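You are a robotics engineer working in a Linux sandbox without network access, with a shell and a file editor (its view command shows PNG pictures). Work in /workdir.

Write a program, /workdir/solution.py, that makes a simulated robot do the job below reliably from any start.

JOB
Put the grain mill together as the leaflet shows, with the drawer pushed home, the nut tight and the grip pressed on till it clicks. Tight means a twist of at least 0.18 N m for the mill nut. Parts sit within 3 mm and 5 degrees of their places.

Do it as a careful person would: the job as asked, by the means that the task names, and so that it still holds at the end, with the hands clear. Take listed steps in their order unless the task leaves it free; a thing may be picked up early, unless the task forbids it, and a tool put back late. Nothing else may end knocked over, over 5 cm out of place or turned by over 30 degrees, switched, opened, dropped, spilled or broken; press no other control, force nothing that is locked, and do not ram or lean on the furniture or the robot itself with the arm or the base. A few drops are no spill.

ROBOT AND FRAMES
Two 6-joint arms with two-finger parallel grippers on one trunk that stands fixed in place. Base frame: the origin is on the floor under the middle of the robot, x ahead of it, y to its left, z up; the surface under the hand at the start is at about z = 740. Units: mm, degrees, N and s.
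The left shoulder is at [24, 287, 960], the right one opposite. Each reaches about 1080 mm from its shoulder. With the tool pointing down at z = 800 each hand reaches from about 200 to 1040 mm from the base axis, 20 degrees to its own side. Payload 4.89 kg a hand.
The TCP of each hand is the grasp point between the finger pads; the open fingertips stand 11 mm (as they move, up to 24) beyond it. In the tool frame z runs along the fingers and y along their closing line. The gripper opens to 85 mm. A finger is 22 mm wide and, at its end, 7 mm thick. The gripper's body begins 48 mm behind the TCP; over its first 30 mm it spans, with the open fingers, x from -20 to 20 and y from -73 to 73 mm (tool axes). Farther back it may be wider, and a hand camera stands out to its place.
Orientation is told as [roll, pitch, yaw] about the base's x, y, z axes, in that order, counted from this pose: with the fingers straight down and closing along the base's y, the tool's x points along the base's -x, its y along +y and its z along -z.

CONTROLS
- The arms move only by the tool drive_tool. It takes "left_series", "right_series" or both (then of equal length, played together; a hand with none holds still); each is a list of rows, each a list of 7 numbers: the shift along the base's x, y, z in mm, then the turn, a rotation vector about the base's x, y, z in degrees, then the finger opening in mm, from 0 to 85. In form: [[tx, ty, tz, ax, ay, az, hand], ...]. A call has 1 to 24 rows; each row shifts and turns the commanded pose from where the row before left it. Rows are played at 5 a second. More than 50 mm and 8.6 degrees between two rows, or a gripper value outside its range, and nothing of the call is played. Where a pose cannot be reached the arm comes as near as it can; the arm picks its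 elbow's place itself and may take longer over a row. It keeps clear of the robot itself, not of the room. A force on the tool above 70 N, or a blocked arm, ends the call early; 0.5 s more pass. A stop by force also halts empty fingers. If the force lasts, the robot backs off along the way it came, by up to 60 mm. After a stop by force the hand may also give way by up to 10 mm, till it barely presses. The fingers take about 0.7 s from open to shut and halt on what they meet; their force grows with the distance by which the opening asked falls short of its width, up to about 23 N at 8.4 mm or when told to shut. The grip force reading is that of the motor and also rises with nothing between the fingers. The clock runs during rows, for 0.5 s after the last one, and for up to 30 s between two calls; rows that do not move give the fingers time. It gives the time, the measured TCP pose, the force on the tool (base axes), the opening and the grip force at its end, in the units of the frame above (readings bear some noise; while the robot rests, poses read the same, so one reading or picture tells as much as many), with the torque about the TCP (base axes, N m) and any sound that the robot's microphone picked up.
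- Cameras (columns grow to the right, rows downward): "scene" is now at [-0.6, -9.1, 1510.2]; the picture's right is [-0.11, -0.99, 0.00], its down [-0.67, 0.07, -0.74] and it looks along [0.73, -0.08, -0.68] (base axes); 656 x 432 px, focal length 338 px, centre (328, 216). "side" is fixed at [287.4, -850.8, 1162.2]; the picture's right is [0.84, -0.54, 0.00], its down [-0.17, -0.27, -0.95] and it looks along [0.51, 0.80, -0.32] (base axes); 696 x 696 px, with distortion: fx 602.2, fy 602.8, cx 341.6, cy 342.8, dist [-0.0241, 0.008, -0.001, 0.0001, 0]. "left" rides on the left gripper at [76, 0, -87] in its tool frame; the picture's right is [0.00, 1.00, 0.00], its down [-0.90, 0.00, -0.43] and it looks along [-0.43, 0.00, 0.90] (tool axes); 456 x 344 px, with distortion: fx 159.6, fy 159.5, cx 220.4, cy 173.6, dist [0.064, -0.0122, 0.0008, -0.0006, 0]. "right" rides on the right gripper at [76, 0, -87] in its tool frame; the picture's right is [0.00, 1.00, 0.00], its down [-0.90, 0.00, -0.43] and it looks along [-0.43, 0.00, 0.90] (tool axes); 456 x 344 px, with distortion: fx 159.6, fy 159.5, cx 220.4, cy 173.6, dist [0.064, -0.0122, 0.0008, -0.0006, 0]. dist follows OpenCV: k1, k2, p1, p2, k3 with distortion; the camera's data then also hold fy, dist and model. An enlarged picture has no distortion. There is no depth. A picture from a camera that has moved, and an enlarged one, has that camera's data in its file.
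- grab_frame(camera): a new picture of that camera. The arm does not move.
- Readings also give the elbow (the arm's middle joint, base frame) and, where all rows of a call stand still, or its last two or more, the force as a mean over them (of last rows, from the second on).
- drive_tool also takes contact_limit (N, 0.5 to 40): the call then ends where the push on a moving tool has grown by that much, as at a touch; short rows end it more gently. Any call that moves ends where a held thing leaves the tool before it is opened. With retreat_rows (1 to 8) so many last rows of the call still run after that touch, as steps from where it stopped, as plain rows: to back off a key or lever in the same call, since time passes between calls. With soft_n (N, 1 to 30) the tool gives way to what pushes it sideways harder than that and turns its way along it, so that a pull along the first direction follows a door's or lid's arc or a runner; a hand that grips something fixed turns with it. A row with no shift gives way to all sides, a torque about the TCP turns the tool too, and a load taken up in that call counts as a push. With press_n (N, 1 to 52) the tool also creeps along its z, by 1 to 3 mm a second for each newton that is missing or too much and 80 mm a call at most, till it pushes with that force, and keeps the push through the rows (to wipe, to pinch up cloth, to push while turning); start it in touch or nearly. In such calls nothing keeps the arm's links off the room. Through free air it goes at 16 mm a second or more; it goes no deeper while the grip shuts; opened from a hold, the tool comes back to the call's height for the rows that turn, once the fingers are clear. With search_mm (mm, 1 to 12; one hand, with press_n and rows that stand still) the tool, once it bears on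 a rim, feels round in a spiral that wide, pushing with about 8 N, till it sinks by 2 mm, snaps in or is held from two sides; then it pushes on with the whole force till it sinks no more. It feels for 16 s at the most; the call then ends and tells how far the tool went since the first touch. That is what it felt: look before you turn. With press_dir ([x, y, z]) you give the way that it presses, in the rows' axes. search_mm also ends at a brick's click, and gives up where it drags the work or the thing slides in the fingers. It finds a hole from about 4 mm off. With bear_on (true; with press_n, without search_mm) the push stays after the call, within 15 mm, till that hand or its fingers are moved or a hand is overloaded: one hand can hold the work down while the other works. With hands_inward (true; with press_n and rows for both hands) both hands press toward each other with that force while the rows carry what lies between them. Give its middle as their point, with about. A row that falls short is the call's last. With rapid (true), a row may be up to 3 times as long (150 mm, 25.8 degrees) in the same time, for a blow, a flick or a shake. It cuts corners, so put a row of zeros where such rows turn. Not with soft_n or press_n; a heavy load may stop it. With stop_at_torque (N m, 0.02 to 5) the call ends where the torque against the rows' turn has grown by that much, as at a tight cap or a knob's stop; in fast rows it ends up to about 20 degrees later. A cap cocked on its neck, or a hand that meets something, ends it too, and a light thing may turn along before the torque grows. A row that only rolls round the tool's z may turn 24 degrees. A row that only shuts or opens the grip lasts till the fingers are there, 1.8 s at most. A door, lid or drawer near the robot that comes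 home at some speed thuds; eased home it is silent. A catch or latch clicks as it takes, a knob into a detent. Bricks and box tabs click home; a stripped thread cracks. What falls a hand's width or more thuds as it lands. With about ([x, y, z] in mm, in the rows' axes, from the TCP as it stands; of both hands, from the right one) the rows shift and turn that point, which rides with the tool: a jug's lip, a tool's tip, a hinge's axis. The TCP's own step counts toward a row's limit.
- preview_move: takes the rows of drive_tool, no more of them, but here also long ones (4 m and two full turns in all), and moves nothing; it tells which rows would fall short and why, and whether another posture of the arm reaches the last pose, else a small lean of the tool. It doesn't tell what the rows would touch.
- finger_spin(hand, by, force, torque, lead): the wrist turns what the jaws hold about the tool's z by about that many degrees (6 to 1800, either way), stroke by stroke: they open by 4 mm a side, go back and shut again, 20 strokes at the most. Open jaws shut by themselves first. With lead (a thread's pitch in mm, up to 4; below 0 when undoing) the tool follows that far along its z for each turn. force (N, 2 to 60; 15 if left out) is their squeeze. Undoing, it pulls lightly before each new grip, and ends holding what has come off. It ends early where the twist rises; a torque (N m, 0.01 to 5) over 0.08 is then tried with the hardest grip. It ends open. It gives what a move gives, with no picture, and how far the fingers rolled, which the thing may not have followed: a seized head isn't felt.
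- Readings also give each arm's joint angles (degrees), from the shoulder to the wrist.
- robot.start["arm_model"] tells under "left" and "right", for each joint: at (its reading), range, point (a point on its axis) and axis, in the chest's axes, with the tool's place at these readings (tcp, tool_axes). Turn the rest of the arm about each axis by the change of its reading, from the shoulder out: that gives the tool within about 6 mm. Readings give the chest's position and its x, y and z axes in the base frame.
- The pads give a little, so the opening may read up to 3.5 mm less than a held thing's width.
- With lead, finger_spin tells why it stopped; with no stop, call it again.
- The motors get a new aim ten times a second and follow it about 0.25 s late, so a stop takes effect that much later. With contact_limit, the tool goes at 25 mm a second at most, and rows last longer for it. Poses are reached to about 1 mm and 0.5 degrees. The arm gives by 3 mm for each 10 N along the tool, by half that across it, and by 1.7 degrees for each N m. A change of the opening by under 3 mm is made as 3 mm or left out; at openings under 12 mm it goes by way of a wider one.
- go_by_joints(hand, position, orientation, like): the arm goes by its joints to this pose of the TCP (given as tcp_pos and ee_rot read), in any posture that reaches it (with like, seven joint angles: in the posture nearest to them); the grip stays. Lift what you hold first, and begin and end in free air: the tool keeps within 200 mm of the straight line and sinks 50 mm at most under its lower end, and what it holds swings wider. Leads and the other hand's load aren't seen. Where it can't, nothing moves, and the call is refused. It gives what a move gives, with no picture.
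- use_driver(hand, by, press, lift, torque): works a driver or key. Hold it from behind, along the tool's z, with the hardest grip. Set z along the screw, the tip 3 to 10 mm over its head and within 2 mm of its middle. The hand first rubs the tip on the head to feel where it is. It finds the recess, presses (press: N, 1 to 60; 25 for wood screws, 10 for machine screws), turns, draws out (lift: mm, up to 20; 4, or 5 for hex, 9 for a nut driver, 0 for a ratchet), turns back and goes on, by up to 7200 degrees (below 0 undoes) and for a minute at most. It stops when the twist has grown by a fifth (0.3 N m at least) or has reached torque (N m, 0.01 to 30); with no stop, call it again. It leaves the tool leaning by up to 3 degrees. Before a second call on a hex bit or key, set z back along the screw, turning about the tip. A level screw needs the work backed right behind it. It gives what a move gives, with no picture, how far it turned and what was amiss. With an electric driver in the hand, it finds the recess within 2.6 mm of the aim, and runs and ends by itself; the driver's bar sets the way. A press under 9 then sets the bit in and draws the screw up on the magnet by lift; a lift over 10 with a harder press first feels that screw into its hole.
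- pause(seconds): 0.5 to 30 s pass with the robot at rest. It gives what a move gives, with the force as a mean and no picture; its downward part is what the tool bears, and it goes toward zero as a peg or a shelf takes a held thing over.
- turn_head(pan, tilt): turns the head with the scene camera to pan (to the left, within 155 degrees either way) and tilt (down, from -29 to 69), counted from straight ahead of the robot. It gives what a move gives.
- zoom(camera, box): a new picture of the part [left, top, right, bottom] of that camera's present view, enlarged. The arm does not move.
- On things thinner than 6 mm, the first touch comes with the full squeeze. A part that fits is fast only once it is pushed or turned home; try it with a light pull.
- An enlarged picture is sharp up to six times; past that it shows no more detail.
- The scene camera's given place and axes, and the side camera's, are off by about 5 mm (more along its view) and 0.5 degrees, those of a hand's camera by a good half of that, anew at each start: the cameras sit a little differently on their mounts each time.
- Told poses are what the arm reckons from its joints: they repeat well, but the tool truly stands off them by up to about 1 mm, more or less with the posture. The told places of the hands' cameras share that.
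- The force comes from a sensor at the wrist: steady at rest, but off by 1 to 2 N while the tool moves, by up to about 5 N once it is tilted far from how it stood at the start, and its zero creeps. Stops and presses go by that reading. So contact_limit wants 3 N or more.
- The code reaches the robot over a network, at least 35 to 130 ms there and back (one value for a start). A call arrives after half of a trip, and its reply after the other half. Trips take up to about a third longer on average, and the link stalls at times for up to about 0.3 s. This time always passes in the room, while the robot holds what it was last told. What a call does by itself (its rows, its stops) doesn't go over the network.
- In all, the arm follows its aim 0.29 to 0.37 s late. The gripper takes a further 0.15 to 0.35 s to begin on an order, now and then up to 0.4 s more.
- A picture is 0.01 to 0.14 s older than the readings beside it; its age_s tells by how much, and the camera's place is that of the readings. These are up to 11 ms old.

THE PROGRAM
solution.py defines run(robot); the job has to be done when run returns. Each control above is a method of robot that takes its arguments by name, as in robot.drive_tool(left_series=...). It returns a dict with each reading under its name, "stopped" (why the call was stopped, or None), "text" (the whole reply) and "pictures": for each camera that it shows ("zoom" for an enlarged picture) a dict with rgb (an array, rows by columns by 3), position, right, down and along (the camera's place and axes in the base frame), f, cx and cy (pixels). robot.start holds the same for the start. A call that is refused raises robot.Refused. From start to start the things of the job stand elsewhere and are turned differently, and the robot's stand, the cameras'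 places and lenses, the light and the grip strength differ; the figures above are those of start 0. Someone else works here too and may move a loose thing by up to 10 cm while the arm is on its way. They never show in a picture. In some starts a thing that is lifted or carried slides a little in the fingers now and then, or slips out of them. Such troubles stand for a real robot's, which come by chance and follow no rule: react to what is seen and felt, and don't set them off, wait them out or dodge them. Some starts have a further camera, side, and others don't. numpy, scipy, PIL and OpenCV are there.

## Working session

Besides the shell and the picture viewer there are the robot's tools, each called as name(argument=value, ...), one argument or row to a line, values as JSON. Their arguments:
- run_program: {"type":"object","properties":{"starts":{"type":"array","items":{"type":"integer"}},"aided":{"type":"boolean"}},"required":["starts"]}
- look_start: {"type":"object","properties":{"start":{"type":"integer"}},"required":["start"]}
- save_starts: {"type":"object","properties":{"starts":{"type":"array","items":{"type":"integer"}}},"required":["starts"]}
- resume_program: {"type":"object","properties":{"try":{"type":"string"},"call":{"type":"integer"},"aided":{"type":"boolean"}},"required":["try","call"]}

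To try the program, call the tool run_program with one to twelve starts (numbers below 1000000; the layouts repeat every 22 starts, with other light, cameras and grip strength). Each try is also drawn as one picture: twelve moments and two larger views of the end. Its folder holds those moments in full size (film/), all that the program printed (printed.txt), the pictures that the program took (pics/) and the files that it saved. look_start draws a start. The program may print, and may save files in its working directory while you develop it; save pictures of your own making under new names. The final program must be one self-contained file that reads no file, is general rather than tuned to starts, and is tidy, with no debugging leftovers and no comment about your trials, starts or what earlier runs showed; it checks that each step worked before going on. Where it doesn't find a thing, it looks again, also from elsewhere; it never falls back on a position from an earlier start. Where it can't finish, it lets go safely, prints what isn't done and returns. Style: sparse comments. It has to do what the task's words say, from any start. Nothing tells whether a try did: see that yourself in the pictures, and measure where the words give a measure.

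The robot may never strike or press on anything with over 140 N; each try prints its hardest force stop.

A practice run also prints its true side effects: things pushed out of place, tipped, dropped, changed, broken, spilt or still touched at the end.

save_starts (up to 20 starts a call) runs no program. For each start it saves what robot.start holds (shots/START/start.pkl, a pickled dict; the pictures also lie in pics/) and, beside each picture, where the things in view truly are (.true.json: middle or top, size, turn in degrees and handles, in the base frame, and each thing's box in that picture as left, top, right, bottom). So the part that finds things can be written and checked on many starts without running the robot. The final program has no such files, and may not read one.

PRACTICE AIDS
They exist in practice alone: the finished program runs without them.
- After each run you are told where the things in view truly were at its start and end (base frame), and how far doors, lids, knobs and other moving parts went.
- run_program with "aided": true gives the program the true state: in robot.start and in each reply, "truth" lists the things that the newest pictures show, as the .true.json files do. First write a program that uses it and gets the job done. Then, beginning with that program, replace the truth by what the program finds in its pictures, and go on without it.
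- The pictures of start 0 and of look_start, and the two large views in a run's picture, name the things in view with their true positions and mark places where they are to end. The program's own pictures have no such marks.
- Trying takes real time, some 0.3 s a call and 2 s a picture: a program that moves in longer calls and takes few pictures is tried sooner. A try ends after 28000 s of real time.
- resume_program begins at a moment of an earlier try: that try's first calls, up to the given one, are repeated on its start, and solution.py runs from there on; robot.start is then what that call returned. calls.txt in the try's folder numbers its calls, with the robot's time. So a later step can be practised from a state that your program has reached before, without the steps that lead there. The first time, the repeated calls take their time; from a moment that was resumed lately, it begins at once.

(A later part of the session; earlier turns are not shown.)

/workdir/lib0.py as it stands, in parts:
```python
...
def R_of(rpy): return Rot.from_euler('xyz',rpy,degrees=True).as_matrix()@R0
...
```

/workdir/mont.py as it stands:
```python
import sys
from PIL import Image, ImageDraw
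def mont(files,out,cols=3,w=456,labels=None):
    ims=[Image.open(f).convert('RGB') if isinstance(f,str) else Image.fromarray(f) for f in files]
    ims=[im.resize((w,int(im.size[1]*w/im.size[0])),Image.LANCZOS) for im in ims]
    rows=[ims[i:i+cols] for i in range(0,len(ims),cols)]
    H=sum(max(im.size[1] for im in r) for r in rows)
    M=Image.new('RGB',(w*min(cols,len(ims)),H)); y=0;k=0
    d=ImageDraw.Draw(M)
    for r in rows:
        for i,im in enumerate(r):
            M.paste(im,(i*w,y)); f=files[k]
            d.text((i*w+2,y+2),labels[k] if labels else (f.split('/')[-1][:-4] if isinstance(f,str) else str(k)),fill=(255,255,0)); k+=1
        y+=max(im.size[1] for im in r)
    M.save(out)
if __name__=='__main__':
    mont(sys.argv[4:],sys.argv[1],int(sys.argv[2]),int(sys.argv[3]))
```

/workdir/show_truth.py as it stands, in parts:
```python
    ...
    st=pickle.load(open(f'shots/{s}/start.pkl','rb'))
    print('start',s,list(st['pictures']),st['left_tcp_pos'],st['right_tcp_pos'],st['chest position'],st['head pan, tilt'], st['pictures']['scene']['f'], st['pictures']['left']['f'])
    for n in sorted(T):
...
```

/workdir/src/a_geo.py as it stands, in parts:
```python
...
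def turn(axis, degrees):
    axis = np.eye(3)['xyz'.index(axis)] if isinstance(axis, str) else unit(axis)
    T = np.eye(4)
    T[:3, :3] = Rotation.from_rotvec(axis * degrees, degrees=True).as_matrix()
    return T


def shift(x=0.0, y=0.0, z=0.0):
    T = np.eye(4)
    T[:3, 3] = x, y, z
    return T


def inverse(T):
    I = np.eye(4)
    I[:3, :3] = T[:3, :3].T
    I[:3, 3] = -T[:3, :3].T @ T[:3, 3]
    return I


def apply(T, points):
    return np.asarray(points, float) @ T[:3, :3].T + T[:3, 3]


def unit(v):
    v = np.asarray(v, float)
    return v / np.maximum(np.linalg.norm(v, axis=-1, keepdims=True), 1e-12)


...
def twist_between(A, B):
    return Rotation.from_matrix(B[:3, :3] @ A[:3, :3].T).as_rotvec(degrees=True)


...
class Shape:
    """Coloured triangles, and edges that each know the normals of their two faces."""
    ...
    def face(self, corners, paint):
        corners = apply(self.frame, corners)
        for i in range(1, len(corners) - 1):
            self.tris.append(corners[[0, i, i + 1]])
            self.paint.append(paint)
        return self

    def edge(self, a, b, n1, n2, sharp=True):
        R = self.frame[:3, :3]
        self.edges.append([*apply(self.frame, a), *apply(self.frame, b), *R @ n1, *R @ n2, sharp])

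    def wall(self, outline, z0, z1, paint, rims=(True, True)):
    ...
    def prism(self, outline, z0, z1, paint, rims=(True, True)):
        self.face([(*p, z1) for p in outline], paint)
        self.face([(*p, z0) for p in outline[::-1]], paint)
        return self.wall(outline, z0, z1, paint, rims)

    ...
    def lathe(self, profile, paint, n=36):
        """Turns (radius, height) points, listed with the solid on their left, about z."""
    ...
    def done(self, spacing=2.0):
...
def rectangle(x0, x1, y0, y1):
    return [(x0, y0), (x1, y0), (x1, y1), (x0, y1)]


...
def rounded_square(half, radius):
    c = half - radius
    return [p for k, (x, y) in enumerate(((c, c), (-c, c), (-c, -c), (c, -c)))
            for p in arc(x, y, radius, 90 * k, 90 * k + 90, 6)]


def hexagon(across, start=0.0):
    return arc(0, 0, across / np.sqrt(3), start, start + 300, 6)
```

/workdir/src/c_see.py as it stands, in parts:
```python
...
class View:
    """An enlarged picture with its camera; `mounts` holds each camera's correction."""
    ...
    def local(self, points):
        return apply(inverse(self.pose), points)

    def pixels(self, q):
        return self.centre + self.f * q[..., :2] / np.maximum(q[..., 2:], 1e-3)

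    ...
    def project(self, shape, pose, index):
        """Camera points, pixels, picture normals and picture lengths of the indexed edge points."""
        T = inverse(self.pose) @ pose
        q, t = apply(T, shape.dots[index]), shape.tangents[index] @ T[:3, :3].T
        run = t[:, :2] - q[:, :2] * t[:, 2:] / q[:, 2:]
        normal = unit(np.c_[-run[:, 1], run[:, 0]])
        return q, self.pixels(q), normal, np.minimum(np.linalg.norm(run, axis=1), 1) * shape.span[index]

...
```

View /workdir/pics/m.png

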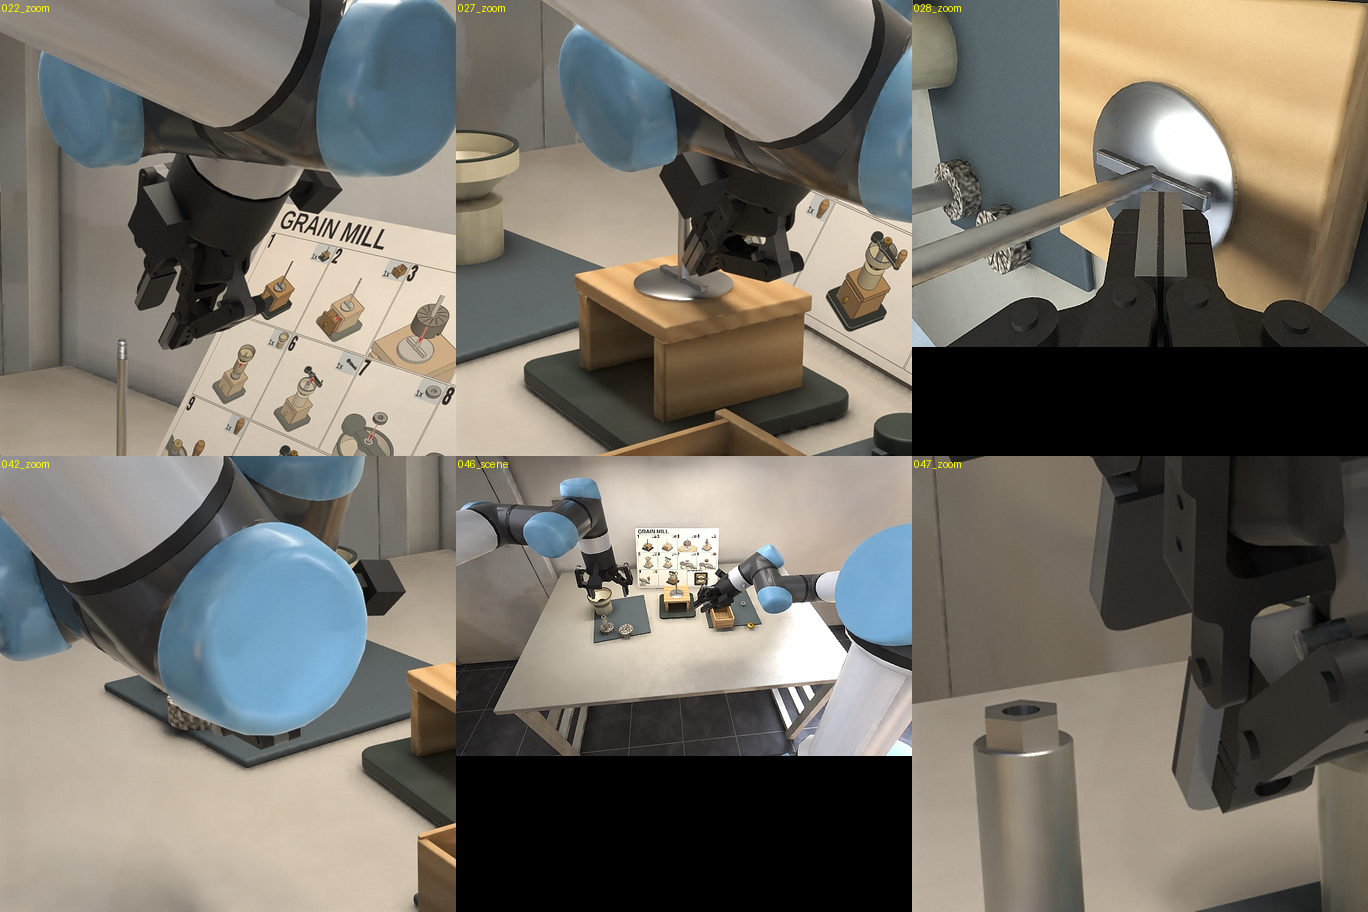

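```bash
cd /workdir
cat > src/b_parts.py <<'EOF'
# ---------------------------------------------------------------- the things on the table (mm)

TABLE = 740.0
BOARD = 8.0
SHAFT_TOP = 203.0
CRANK_THROW = 85.0


def housing_shape():
    s = Shape().prism(rounded_square(84.7, 18), 0, 13.5, 'iron')
    s.wall([(-54.7, -49.3), (-43.3, -49.3), (-43.3, 48), (43.3, 48), (43.3, -49.3), (54.7, -49.3), (54.7, 60),
            (-54.7, 60)], 13.5, 70, 'wood', (True, False))
    s.box(-58.6, 58.6, -51, 62.6, 70, 80.6, 'wood')
    s.lathe([(33.4, 80.6), (33.4, 83), (0, 83)], 'steel', 48).box(-25.8, 25.8, -1.9, 1.9, 83, 87, 'steel')
    return s.lathe([(3.9, 83), (3.9, SHAFT_TOP - 1.1), (2.8, SHAFT_TOP), (0, SHAFT_TOP)], 'steel', 16).done(2.5)


def drawer_shape():
    s = Shape().box(-51.6, 51.6, -7.6, 0, 0, 52.4, 'wood').box(-39, 39, 89.3, 93.5, 0, 49.8, 'wood')
    s.prism([(37.3, 0), (42.1, 0), (42.1, 91), (39.5, 93.5), (37.3, 93.5)], 0, 51.7, 'wood')
    s.prism([(-37.3, 93.5), (-39.5, 93.5), (-42.1, 91), (-42.1, 0), (-37.3, 0)], 0, 51.7, 'wood')
    s.box(-37.3, 37.3, 0, 89.3, 0, 4, 'wood', (False, False))
    s.at(shift(z=27.8) @ turn('x', 90))
    return s.lathe([(4.5, 7.6), (4.5, 15.2), (8.5, 17), (8.5, 27), (0, 27)], 'brass', 20).done(2.5)


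def bed_shape():
    return Shape().lathe([(4.4, 0), (29, 0), (29, 20), (4.4, 20), (4.4, 0)], 'granite', 48).done()


def furrow_shape():
    s = Shape()
    for k in range(12):
        s.at(turn('z', 30 * k) @ shift(*FURROW[:2]) @ turn('z', FURROW[2]))
        s.box(-FURROW[3], FURROW[3], -0.8, 0.8, 19.9, 20, 'dark', (False, True))
    return s.done()


def hex_shape():
    s = Shape().wall(hexagon(17.1, 30), 75.5, 83, 'steel')
    for a, b in zip(hexagon(17.1, 30), hexagon(17.1, 90)):
        s.face([(*np.multiply(a, 0.46), 83), (*a, 83), (*b, 83), (*np.multiply(b, 0.46), 83)], 'steel')
    return s


def runner_shape():
    s = hex_shape().lathe([(4.5, 0), (29, 0), (29, 19.6), (11.8, 19.6), (11.8, 74.3), (10.8, 75.5), (8, 75.5)],
                          ['granite'] * 3 + ['steel'] * 3, 48)
    return s.lathe([(5.2, 83.02), (4.5, 83.02), (4.5, 0), (5.2, -0.02)], 'dark', 20).done()


def hopper_shape():
    profile = [(34.5, 0), (38.1, 0), (38.1, 46.2), (26.4, 53.2), (52.7, 76), (52.7, 92), (53.2, 92.1), (53.2, 94.3),
               (49, 94.3), (49, 76.2), (18.9, 52.2), (18.9, 48), (34.5, 42), (34.5, 0)]
    return Shape().lathe(profile, ['cream'] * 6 + ['iron'] * 2 + ['cream'] * 5, 48).done(2.5)


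def crank_shape():
    hub = arc(0, 0, 16.6, 44, 141, 9)
    side = arc(CRANK_THROW, 0, 11.1, 0, 131, 9) + hub + [(-29.7, 10.5)]
    outline = side + [(x, -y) for x, y in side[:0:-1]]
    s = Shape().wall(outline, 0, 7.8, 'iron').wall(hexagon(17.5, 30)[::-1], 0, 7.8, 'iron')
    pieces = [arc(CRANK_THROW, 0, 11.1, 0, 345, 24), [(8.8, -11.6), (78, -8.4), (78, 8.4), (8.8, 11.6)],
              rectangle(-30, -8.8, -10.5, 10.5)]
    for a in (30, 90, 210, 270):
        pieces.append(arc(0, 0, 10.1, a + 60, a, 2) + arc(0, 0, 16.6, a, a + 60, 5))
    for piece in pieces:
        s.face([(*p, 7.8) for p in piece], 'iron').face([(*p, 0) for p in piece[::-1]], 'iron')
    s.at(shift(-47.8)).lathe([(0, 0), (20.8, 0), (20.8, 10.2), (0, 10.2)], 'iron')
    return s.at(shift(CRANK_THROW)).lathe([(3.6, 7.8), (3.6, 28.8), (2.6, 29.8), (0, 29.8)], 'steel', 16).done()


def washer_shape():
    return Shape().lathe([(4.25, 0), (12.8, 0), (12.8, 3.8), (4.25, 3.8), (4.25, 0)], 'steel').done()


def nut_shape():
    return Shape().lathe([(4.2, 0), (7.2, 0), (7.2, 5), (14.4, 5), (14.4, 16.2), (4.2, 16.2), (4.2, 0)], 'brass').done()


def grip_shape():
    profile = [(0, 20), (3.9, 20), (3.9, 0), (8.5, 0), (10.2, 9.7), (14, 22.7), (15.1, 30.9), (12.1, 38.4), (0, 41.5)]
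    return Shape().lathe(profile, 'wood').done()


def board_shape(rests=()):
    s = Shape().box(-120, 120, -130, 130, 0, BOARD, 'board')
    for x, y, half_x, half_y in rests:
        s.box(x - half_x, x + half_x, y - half_y, y + half_y, BOARD, 2 * BOARD, 'board')
    return s.done(4)


def leaflet_shape():
    s = Shape().at(turn('x', -LEAFLET[2]))
    for z in np.linspace(0, LEAFLET[1], 31)[:-1]:
        s.face([(x, 0, h) for x, h in rectangle(-LEAFLET[0], LEAFLET[0], z, z + LEAFLET[1] / 30)], 'paper')
    corners = [(x, 0, z) for x, z in rectangle(-LEAFLET[0], LEAFLET[0], 0, LEAFLET[1])]
    front = np.array([0.0, -1.0, 0.0])
    for a, b in zip(corners, corners[1:] + corners[:1]):
        s.edge(a, b, front, front)
    return s.done(6)


FURROW = (17, 0, 20, 9)
LEAFLET = (210, 297, 25)
SHAPES = {'housing': housing_shape(), 'drawer': drawer_shape(), 'bed stone': bed_shape(), 'runner': runner_shape(),
          'hopper': hopper_shape(), 'crank': crank_shape(), 'washer': washer_shape(), 'nut': nut_shape(),
          'grip': grip_shape(), 'stone board': board_shape(), 'leaflet': leaflet_shape(),
          'crank board': board_shape([(28, 85, 4, 20), (-88, 85, 4, 22), (70, 0, 3.3, 15)])}
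EOF
cat > src/d_arm.py <<'EOF'
# ---------------------------------------------------------------- the robot's body

DOWN = turn('y', 180)
CAMERA = shift(76, 0, -87) @ turn('y', -25.5) @ turn('z', 90)
JOINT_LOW = np.array([-100, -60, 14, -50, 14, -168.0])
JOINT_HIGH = np.array([100, 100, 155, 260, 166, 168.0])


def fingertip(opening):
    return 11 + 0.93 * (np.sqrt(57 ** 2 - (opening / 2 - 5) ** 2) - 42.9)


def gripper_shape(opening):
    tip, gap = fingertip(opening), opening / 2
    knuckle = np.array([np.interp(opening, [0, 40, 85], v) for v in ([53, 59, 64], [-60, -73, -84])])
    s = Shape()

    def link(a, b, half, width):
        across = half * unit([a[1] - b[1], b[0] - a[0]])
        reach = half * unit(np.subtract(b, a))
        s.prism([a - reach - across, b + reach - across, b + reach + across, a - reach + across], -width, width, 'dark')

    side_on = np.array([[0, 0, 1, 0], [1, 0, 0, 0], [0, 1, 0, 0], [0, 0, 0, 1.0]])
    for half_turn in (0, 180):
        s.at(turn('z', half_turn))
        s.prism([(-11, gap), (11, gap), (11, gap + 7), (-11, gap + 7)], tip - 38, tip - 2, 'dark')
        s.box(-9, 9, gap, gap + 7, tip - 2, tip, 'dark').box(-7.5, 7.5, gap + 7, gap + 13, tip - 38, tip - 6, 'dark')
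        s.at(turn('z', half_turn) @ side_on)
        link((gap + 8, tip - 41), (gap + 24, tip - 46), 7, 14)
        link((gap + 24, tip - 46), knuckle, 7, 14)
        link((gap + 8, tip - 41), (13, -75), 6, 19.5)
    s.at(side_on).prism([(-41, -100), (41, -100), (41, -78), (15, -47), (-15, -47), (-41, -78)], -18, 18, 'dark')
    s.at(np.eye(4)).lathe([(0, -200), (39, -200), (39, -97), (0, -97)], 'dark', 16)
    s.box(-55, -32, -20, 20, -119, -80, 'dark')
    return s.at(CAMERA).box(-14, 14, -14, 14, -26, -0.5, 'dark').box(-6, 6, 14, 60, -26, -10, 'dark').done(6)


class Gripper:
    """The hand's outline at an opening, as a shape and as points on it."""
    made = {}

    def __init__(self, opening):
        self.shape = gripper_shape(opening)
        points = np.vstack([self.shape.dots, self.shape.skin])
        cell = np.where(points[:, 2:] > -25, 5.0, 11.0)
        keys = np.c_[np.floor(points / cell), cell]
        self.points = points[np.unique(keys, axis=0, return_index=True)[1]]
        self.is_finger = self.points[:, 2] > fingertip(opening) - 34

    @classmethod
    def at(cls, opening):
        opening = int(np.clip(round(opening), 0, 85))
        if opening not in cls.made:
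            cls.made[opening] = cls(opening)
        return cls.made[opening]


class Arm:
    """Kinematics of one arm, elbow up. Poses and joint sets may come in stacks."""

    def __init__(self, start, side):
        model = start['arm_model'][side]
        points, across = np.array(model['point']), np.array(model['axis'][1])
        flat = points - np.outer(points @ across, across)
        self.sign = -1.0 if side == 'left' else 1.0
        self.shoulder = points[0] + start['chest position']
        self.upper, self.fore, self.wrist = (np.linalg.norm(flat[b] - flat[a]) for a, b in ((1, 3), (3, 4), (4, 6)))
        self.wrist = abs((points[6] - points[4]) @ np.array(model['axis'][5]))
        self.offset = (points[6] - points[0]) @ across
        self.tool = abs((np.array(model['tcp']) - points[5]) @ np.array(model['axis'][6]))

    @staticmethod
    def plane(bearing):
        c, s, zero = np.cos(bearing), np.sin(bearing), np.zeros_like(bearing)
        return np.stack([c, s, zero], -1), np.stack([-s, c, zero], -1)

    def joints(self, T):
        """Joint angles for the poses; NaN where out of reach."""
        x, z = T[..., :3, 0], T[..., :3, 2]
        w = T[..., :3, 3] - self.tool * z - self.shoulder
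        with np.errstate(invalid='ignore'):
            bearing = np.arctan2(w[..., 1], w[..., 0]) - np.arcsin(self.offset / np.hypot(w[..., 0], w[..., 1]))
            u, v = self.plane(bearing)
            a = unit(np.cross(z, v))
            r, h = ((w - self.wrist * a) * u).sum(-1), (w - self.wrist * a)[..., 2]
            elbow = np.arccos((r ** 2 + h ** 2 - self.upper ** 2 - self.fore ** 2) / (2 * self.upper * self.fore))
        lift = np.arctan2(r, h) - np.arctan2(self.fore * np.sin(elbow), self.upper + self.fore * np.cos(elbow))
        pitch = lift + elbow + np.arctan2(a[..., 2], (a * u).sum(-1))
        swing = np.arccos(np.clip(-self.sign * (z * v).sum(-1), -1, 1))
        roll = np.arctan2(-(np.cross(a, x) * z).sum(-1), -(a * x).sum(-1))
        return np.degrees(np.stack([self.sign * bearing, lift, elbow, pitch, swing, self.sign * roll], -1))

    def links(self, q):
        bearing, lift, elbow, pitch, swing, roll = np.moveaxis(np.radians(q), -1, 0)[..., None]
        u, v = self.plane(self.sign * bearing[..., 0])
        knee = self.shoulder + self.upper * (np.sin(lift) * u + np.cos(lift) * UP)
        end = knee + self.fore * (np.sin(lift + elbow) * u + np.cos(lift + elbow) * UP)
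        a = np.cos(pitch - lift - elbow) * u + np.sin(pitch - lift - elbow) * UP
        z = np.sin(swing) * np.cross(v, a) - self.sign * np.cos(swing) * v
        x = -np.cos(roll) * a - np.sin(self.sign * roll) * np.cross(z, a)
        return knee, end, v, a, x, z

    def pose(self, q):
        _, end, v, a, x, z = self.links(q)
        T = np.zeros(np.shape(q)[:-1] + (4, 4))
        T[..., :3, :] = np.stack([x, np.cross(z, x), z, end + self.offset * v + self.wrist * a + self.tool * z], -1)
        T[..., 3, 3] = 1
        return T

    def balls(self, q):
        """Centres of balls of radius BALL that cover the forearm and the wrist."""
        knee, end, v, a, _, z = self.links(q)
        first = end + self.offset * v
        second = first + self.wrist * a
        rods = ((knee, end, 8), (end - 25 * self.sign * v, first, 5), (first - 25 * a, second, 4),
                (second - 25 * z, second + 40 * z, 3))
        return np.stack([p + (e - p) * t for p, e, n in rods for t in np.linspace(0, 1, n)], -2)

    @staticmethod
    def slack(q):
        return np.nan_to_num(np.minimum(q - JOINT_LOW, JOINT_HIGH - q).min(-1), nan=-1.0)


BALL = 52.0


class Relief:
    """Height map of the table's things, widened by a few margins, for clearance tests."""
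    CELL, ORIGIN, SIZE = 1.5, np.array([150.0, -900.0]), (800, 1200)
    MARGINS = (2.0, 5.0, 10.0, 20.0)

    def __init__(self, things):
        height = np.full(self.SIZE, TABLE, np.float32)
        tris = np.vstack([np.empty((0, 3, 3))] + [apply(T, s.tris[s.normals @ T[2, :3] > 1e-3]) for s, T in things])
        cells = np.round((tris[..., 1::-1] - self.ORIGIN[::-1]) / self.CELL * 16).astype(np.int32)
        tops = tris[..., 2].max(1)
        for i in np.argsort(tops):
            cv2.fillConvexPoly(height, cells[i], float(tops[i]), cv2.LINE_8, 4)
        self.height = height
        self.wide = [self.widened(height, m / self.CELL) for m in self.MARGINS]
        coarse = cv2.dilate(height, np.ones((5, 5), np.uint8))[::4, ::4]
        self.domes = np.max([self.widened(coarse, r / (4 * self.CELL)) + np.sqrt(BALL ** 2 - max(r - 12, 0) ** 2)
                             for r in (24, 36, 48, 60)], 0)

    @staticmethod
    def widened(height, cells):
        size = 2 * max(1, round(cells)) + 1
        return cv2.dilate(height, cv2.getStructuringElement(cv2.MORPH_ELLIPSE, (size, size)))

    def cells(self, points, step=1):
        ij = np.nan_to_num((points[..., :2] - self.ORIGIN) / (self.CELL * step) + 0.5).astype(int)
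        return np.clip(ij[..., 0], 0, self.SIZE[0] // step - 1), np.clip(ij[..., 1], 0, self.SIZE[1] // step - 1)

    def under(self, points):
        return self.height[self.cells(points)]

    def room(self, points, lift=1.0):
        """The widest margin that each stack of points keeps; `lift` scales the margin asked for below them."""
        ij, room = self.cells(points), np.zeros(points.shape[:-2])
        if not points.shape[-2]:
            return room + self.MARGINS[-1]
        for margin, height in zip(self.MARGINS, self.wide):
            room = np.where((points[..., 2] - height[ij]).min(-1) >= lift * margin, margin, room)
        return room

    def ball_room(self, centres):
        return (centres[..., 2] - self.domes[self.cells(centres, 4)]).min(-1)


def placed(T, points):
    return points @ np.swapaxes(T[..., :3, :3], -1, -2) + T[..., None, :3, 3]
EOF
cat > dev/env.py <<'EOF'
import sys,glob,os,pickle,json,time
sys.path[:0]=['/workdir','/workdir/dev']
PIXEL_SHIFT=-0.5; FAINT_EDGE=3.0; EDGE_NOISE=1.0
for _f in sorted(glob.glob('/workdir/src/*.py')): exec(compile(open(_f).read(),_f,'exec'))
from mont import mont
TRUE={'mill housing':'housing','flour drawer':'drawer','bed stone':'bed stone','runner stone':'runner','hopper':'hopper','crank':'crank','thrust washer':'washer','mill nut':'nut','crank grip':'grip','stone board':'stone board','crank board':'crank board','mill leaflet':'leaflet'}
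def overlay(v,items,z=1,col=(255,0,0)):
    im=cv2.resize(v.rgb,None,fx=z,fy=z,interpolation=cv2.INTER_CUBIC)
    for s,T in items:
        idx=v.outline(s,T,most=900)
        if len(idx)==0: continue
        uv=v.project(s,T,idx)[1]
        for u in uv: cv2.circle(im,tuple(int(x) for x in np.round(((u+.5)*z-.5)*8)),4,col,-1,cv2.LINE_AA,3)
    return im
EOF
cat > dev/t_kin.py <<'EOF'
exec(open('/workdir/dev/env.py').read())
from lib0 import R_of
st=pickle.load(open('/workdir/shots/0/start.pkl','rb')); L=pickle.load(open('/workdir/runs/004_start0/log.pkl','rb'))
A={s:Arm(st,s) for s in('left','right')}; print(vars(A['left']),vars(A['right']))
for l in L[7::3]:
    T=np.eye(4); T[:3,3],T[:3,:3]=l['pose']; a=A[l['hand']]; q=a.joints(T)
    print(l['hand'],np.round(q-np.array(l['q'])[[0,1,3,4,5,6]],2),np.abs(a.pose(q)-T).max().round(6))
print(CAMERA.round(2)); t=time.time(); g=Gripper.at(85); print(len(g.points),time.time()-t)
stt,m=pickle.load(open('/workdir/dev/meas2.pkl','rb'))
t=time.time(); r=Relief([(SHAPES[TRUE[k]],v[0]) for k,v in stt.items()]); print(time.time()-t)
ims=[]
for i in (7,8,9,10):
    l=L[i]; v=View(l['pic'],'side',m); T=np.eye(4); T[:3,3],T[:3,:3]=l['pose']
    ims.append(overlay(v,[(Gripper.at(l['w']).shape,T)]))
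pic=json.load(open('/workdir/runs/005_start0/pics/022_zoom.json')); pic['rgb']=cv2.imread('/workdir/runs/005_start0/pics/022_zoom.png')[...,::-1].copy()
v=View(pic,'side',m); T=shift(832.8,-118.4,980); T[:3,:3]=R_of([-41.2,7.5,177.1]); q=A['right'].joints(T); print(q)
im=overlay(v,[(Gripper.at(30).shape,T)])
for c in v.local(A['right'].balls(q)): cv2.circle(im,tuple(int(x) for x in v.pixels(c)),int(v.f*BALL/c[2]),(0,255,0),1)
ims.append(im)
pic=json.load(open('/workdir/runs/005_start0/pics/027_zoom.json')); pic['rgb']=cv2.imread('/workdir/runs/005_start0/pics/027_zoom.png')[...,::-1].copy()
v=View(pic,'side',m); T[:3,3]=827.2,-96,859.6; q=A['right'].joints(T)
im=overlay(v,[(Gripper.at(0).shape,T)])
for c in v.local(A['right'].balls(q)): cv2.circle(im,tuple(int(x) for x in v.pixels(c)),int(v.f*BALL/c[2]),(0,255,0),1)
ims.append(im)
mont(ims,'/workdir/pics/m.png',3,480)
# table corners and leaflet
sc=st['pictures']['scene']
for uv in((54,368),(587,320),(472,150),(150,178)):
    d=sc['along']+sc['right']*(uv[0]-sc['cx'])/sc['f']+sc['down']*(uv[1]-sc['cy'])/sc['f']; print((sc['position']+d*(740-sc['position'][2])/d[2]).round())
EOF
python3 dev/t_kin.py; grep -o "{'name': 'mill leaflet[^}]*}" runs/00*/printed.txt | head -2
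```

```text
{'sign': -1.0, 'shoulder': array([ 60. , 419.8, 959.9]), 'upper': np.float64(425.030170757721), 'fore': np.float64(392.04716333557434), 'wrist': np.float64(100.01651), 'offset': np.float64(-133.96629), 'tool': np.float64(242.06068999999997)} {'sign': 1.0, 'shoulder': array([  60. , -420.2,  959.9]), 'upper': np.float64(424.9754501867777), 'fore': np.float64(392.0812543049508), 'wrist': np.float64(99.93237999999995), 'offset': np.float64(133.99809999999997), 'tool': np.float64(242.00805)}
right [ 0.01 -0.04 -0.06 -0.03 -0.2   0.01] 0.0
right [ 0.06  0.04 -0.05 -0.01  0.    0.06] 0.0
right [ 0.07 -0.07  0.07  0.09  0.   -0.03] 0.0
right [-3.000e-02 -3.000e-02  8.000e-02  5.000e-02  4.847e+01  7.000e-02] 0.0
right [ 0.04 -0.02 -0.01  0.07  0.82  0.03] 0.0
right [-0.    0.01 -0.08 -0.02  4.43  0.09] 0.0
right [ 1.000e-02 -2.000e-02  5.000e-02 -1.000e-02 -2.548e+01  6.000e-02] 0.0
left [-0.01 -0.04 -0.01 -0.06 -0.19 -0.01] 0.0
left [ 0.04 -0.03  0.03 -0.   -0.67 -0.01] 0.0
[[  0.    -0.9   -0.43  76.  ]
 [  1.     0.     0.     0.  ]
 [  0.    -0.43   0.9  -87.  ]
 [  0.     0.     0.     1.  ]]
957 0.014764070510864258
0.06743812561035156
[   0.75684023   40.86777708   69.92404997  121.42265854  130.62341485
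 -175.22098328]
[395. 572. 740.]
[ 380. -707.  740.]
[1185. -756.  740.]
[1122.  559.  740.]
```

View /workdir/pics/m.png

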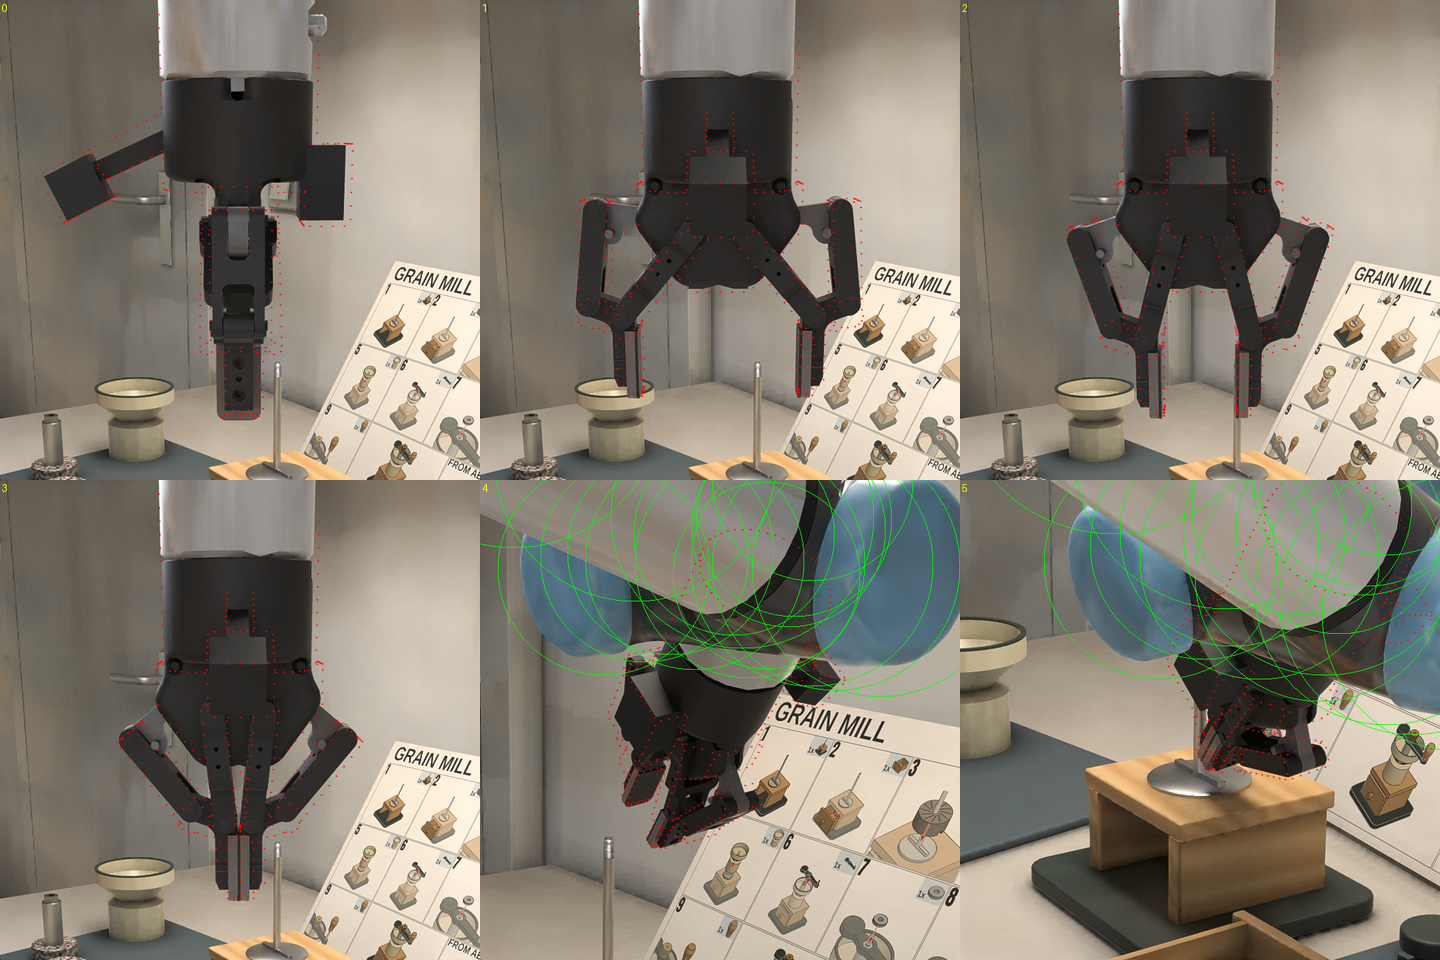

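```bash
cd /workdir; python3 - <<'EOF'
import re
s=open('src/d_arm.py').read()
s=s.replace("np.clip(-self.sign * (z * v).sum(-1), -1, 1)","np.clip(self.sign * (z * v).sum(-1), -1, 1)")
s=s.replace("np.cross(v, a) - self.sign * np.cos(swing) * v","np.cross(v, a) + self.sign * np.cos(swing) * v")
s=s.replace("""        self.upper, self.fore, self.wrist = (np.linalg.norm(flat[b] - flat[a]) for a, b in ((1, 3), (3, 4), (4, 6)))
""","""        self.upper, self.fore = np.linalg.norm(flat[3] - flat[1]), np.linalg.norm(flat[4] - flat[3])
""")
s=s.replace("-168.0])","-173.0])").replace("168.0])","173.0])")
open('src/d_arm.py','w').write(s)
EOF
cat > src/e_hand.py <<'EOF'
# ---------------------------------------------------------------- moving and looking

class Setback(Exception):
    """A step did not go as meant; it may be tried again."""


class Hand:
    def __init__(self, cell, side):
        self.cell, self.side = cell, side
        self.arm = Arm(cell.robot.start, side)
        self.opening = min(85.0, float(self.read('grip_width')))

    def read(self, name):
        return np.array(self.cell.reading[f'{self.side}_{name}'], float)

    @property
    def pose(self):
        T = shift(*self.read('tcp_pos'))
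        T[:3, :3] = Rotation.from_euler('xyz', self.read('ee_rot'), degrees=True).as_matrix()
        return T @ DOWN

    @property
    def width(self):
        return float(self.read('grip_width'))

    @property
    def joints(self):
        return self.read('joint angles')[[0, 1, 3, 4, 5, 6]]

    def rows(self, steps, **options):
        """Plays steps of six numbers; returns why they were cut short, or None."""
        series = [[*map(float, step), float(self.opening)] for step in steps]
        for i in range(0, len(series), 24):
            reply = self.cell.call('drive_tool', **{f'{self.side}_series': series[i:i + 24]}, **options)
            if reply['stopped']:
                return reply['stopped']
        return None

    def follow(self, poses, pace=45.0, **options):
        """Goes through the poses in straight pieces of at most `pace` mm a row."""
        steps, here = [], self.pose
        for T in poses:
            step = np.r_[T[:3, 3] - here[:3, 3], twist_between(here, T)]
            count = int(max(np.linalg.norm(step[:3]) / pace, np.linalg.norm(step[3:]) / min(8.3, pace / 3.5))) + 1
            steps, here = steps + [step / count] * count, T
        return self.rows(steps, **options)

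    def slide(self, offset, pace=10.0, **options):
        count = int(np.linalg.norm(offset) / pace) + 1
        return self.rows([np.r_[offset, 0, 0, 0] / count] * count, **options)

    def set_fingers(self, opening):
        self.opening = float(np.clip(opening, 0, 85))
        self.rows([np.zeros(6)])

    def sweep(self, start, end, pace=45.0):
        """Poses and joints along the straight way in joint space, one row apart."""
        q = np.linspace(start, end, 25)
        T = self.arm.pose(q)
        moved = np.linalg.norm(np.diff(T[:, :3, 3], axis=0), axis=1)
        turned = np.array([np.linalg.norm(twist_between(a, b)) for a, b in zip(T, T[1:])])
        effort = np.r_[0, np.cumsum(np.maximum(moved / pace, turned / min(8.3, pace / 3.5)) + 1e-6)] * 1.04
        share = np.interp(np.linspace(0, effort[-1], int(effort[-1]) + 2), effort, np.linspace(0, 1, 25))
        return start + share[1:, None] * (end - start)

    def view(self, box):
        reply = self.cell.robot.zoom(camera=self.side, box=[float(b) for b in box])
        return View(reply['pictures']['zoom'], self.side, self.cell.mounts, [(Gripper.at(self.width).shape, self.pose)])

    def view_of(self, points, border=12.0):
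        """An enlarged picture of the points, or None if they are out of sight."""
        lens = self.cell.robot.start['pictures'][self.side]
        height, width = lens['rgb'].shape[:2]
        q = apply(inverse(self.pose @ CAMERA), points)
        q = q[q[:, 2] > 25]
        if not len(q):
            return None
        xy = q[:, :2] / q[:, 2:]
        r2 = np.minimum((xy ** 2).sum(1, keepdims=True), 3.0)
        k1, k2 = lens.get('dist', (0, 0))[:2]
        uv = [lens['cx'], lens['cy']] + lens['f'] * xy * (1 + k1 * r2 + k2 * r2 ** 2)
        size = np.array([width, height], float)
        low, high = np.clip(uv.min(0), 0, size), np.clip(uv.max(0), 0, size)
        if (high - low).min() <= 0:
            return None
        half = size * np.clip((((high - low) / 2 + border * lens['f'] / np.median(q[:, 2])) / size).max(), 1 / 13, 0.5)
        middle = np.clip((low + high) / 2, half, size - half)
        return self.view([*np.maximum(middle - half, 0), *np.minimum(middle + half, size)])

    def tiles(self):
        height, width = self.cell.robot.start['pictures'][self.side]['rgb'].shape[:2]
        return [self.view([x * width, y * height, (x + 0.35) * width, (y + 0.35) * height])
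                for y in (0.02, 0.32) for x in (0.16, 0.46)]
EOF
cat > solution.py <<'EOF'
exec(open('/workdir/dev/env.py').read())
class Cell:
    def __init__(s,robot):
        s.robot=robot; s.reading=robot.start; s.mounts={'left':np.eye(4),'right':np.eye(4)}; s.truth={}
    def call(s,name,**k):
        r=getattr(s.robot,name)(**k); s.reading=r
        for t in r.get('truth',[]): s.truth[t['name']]=t
        return r
def run(robot):
    c=Cell(robot); H={s:Hand(c,s) for s in('left','right')}; out=[]
    def go(h,T):
        r=h.follow(h.arm.pose(h.sweep(h.arm.joints(h.pose),h.arm.joints(T))))
        if r: print(r)
    for s,h in H.items(): go(h,shift(480,-h.arm.sign*480,1080)@DOWN)
    for s,h in H.items():
        y=-h.arm.sign
        for T in (shift(590,y*240,1080)@DOWN, shift(830,y*260,1070)@turn('y',-12)@DOWN):
            go(h,T); print(np.round(h.pose[:3,3]-T[:3,3],1))
            for v in h.tiles(): out.append(dict(pic=dict(rgb=v.rgb,f=v.f,cx=v.centre[0]-PIXEL_SHIFT,cy=v.centre[1]-PIXEL_SHIFT,position=v.told[:3,3],right=v.told[:3,0],down=v.told[:3,1],along=v.told[:3,2]),hand=s,pose=h.pose,w=h.width))
            c.call('pause',seconds=0.5)
        go(h,shift(480,y*480,1080)@DOWN)
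    sc=robot.grab_frame(camera='scene')
    for t in sc['truth']+robot.start['truth']: c.truth[t['name']]=t
    pickle.dump(dict(views=out,truth=c.truth,scene=sc['pictures']['scene']),open('survey.pkl','wb'))
    print(c.truth.get('mill leaflet'))
EOF
```

```text
(no output)
```

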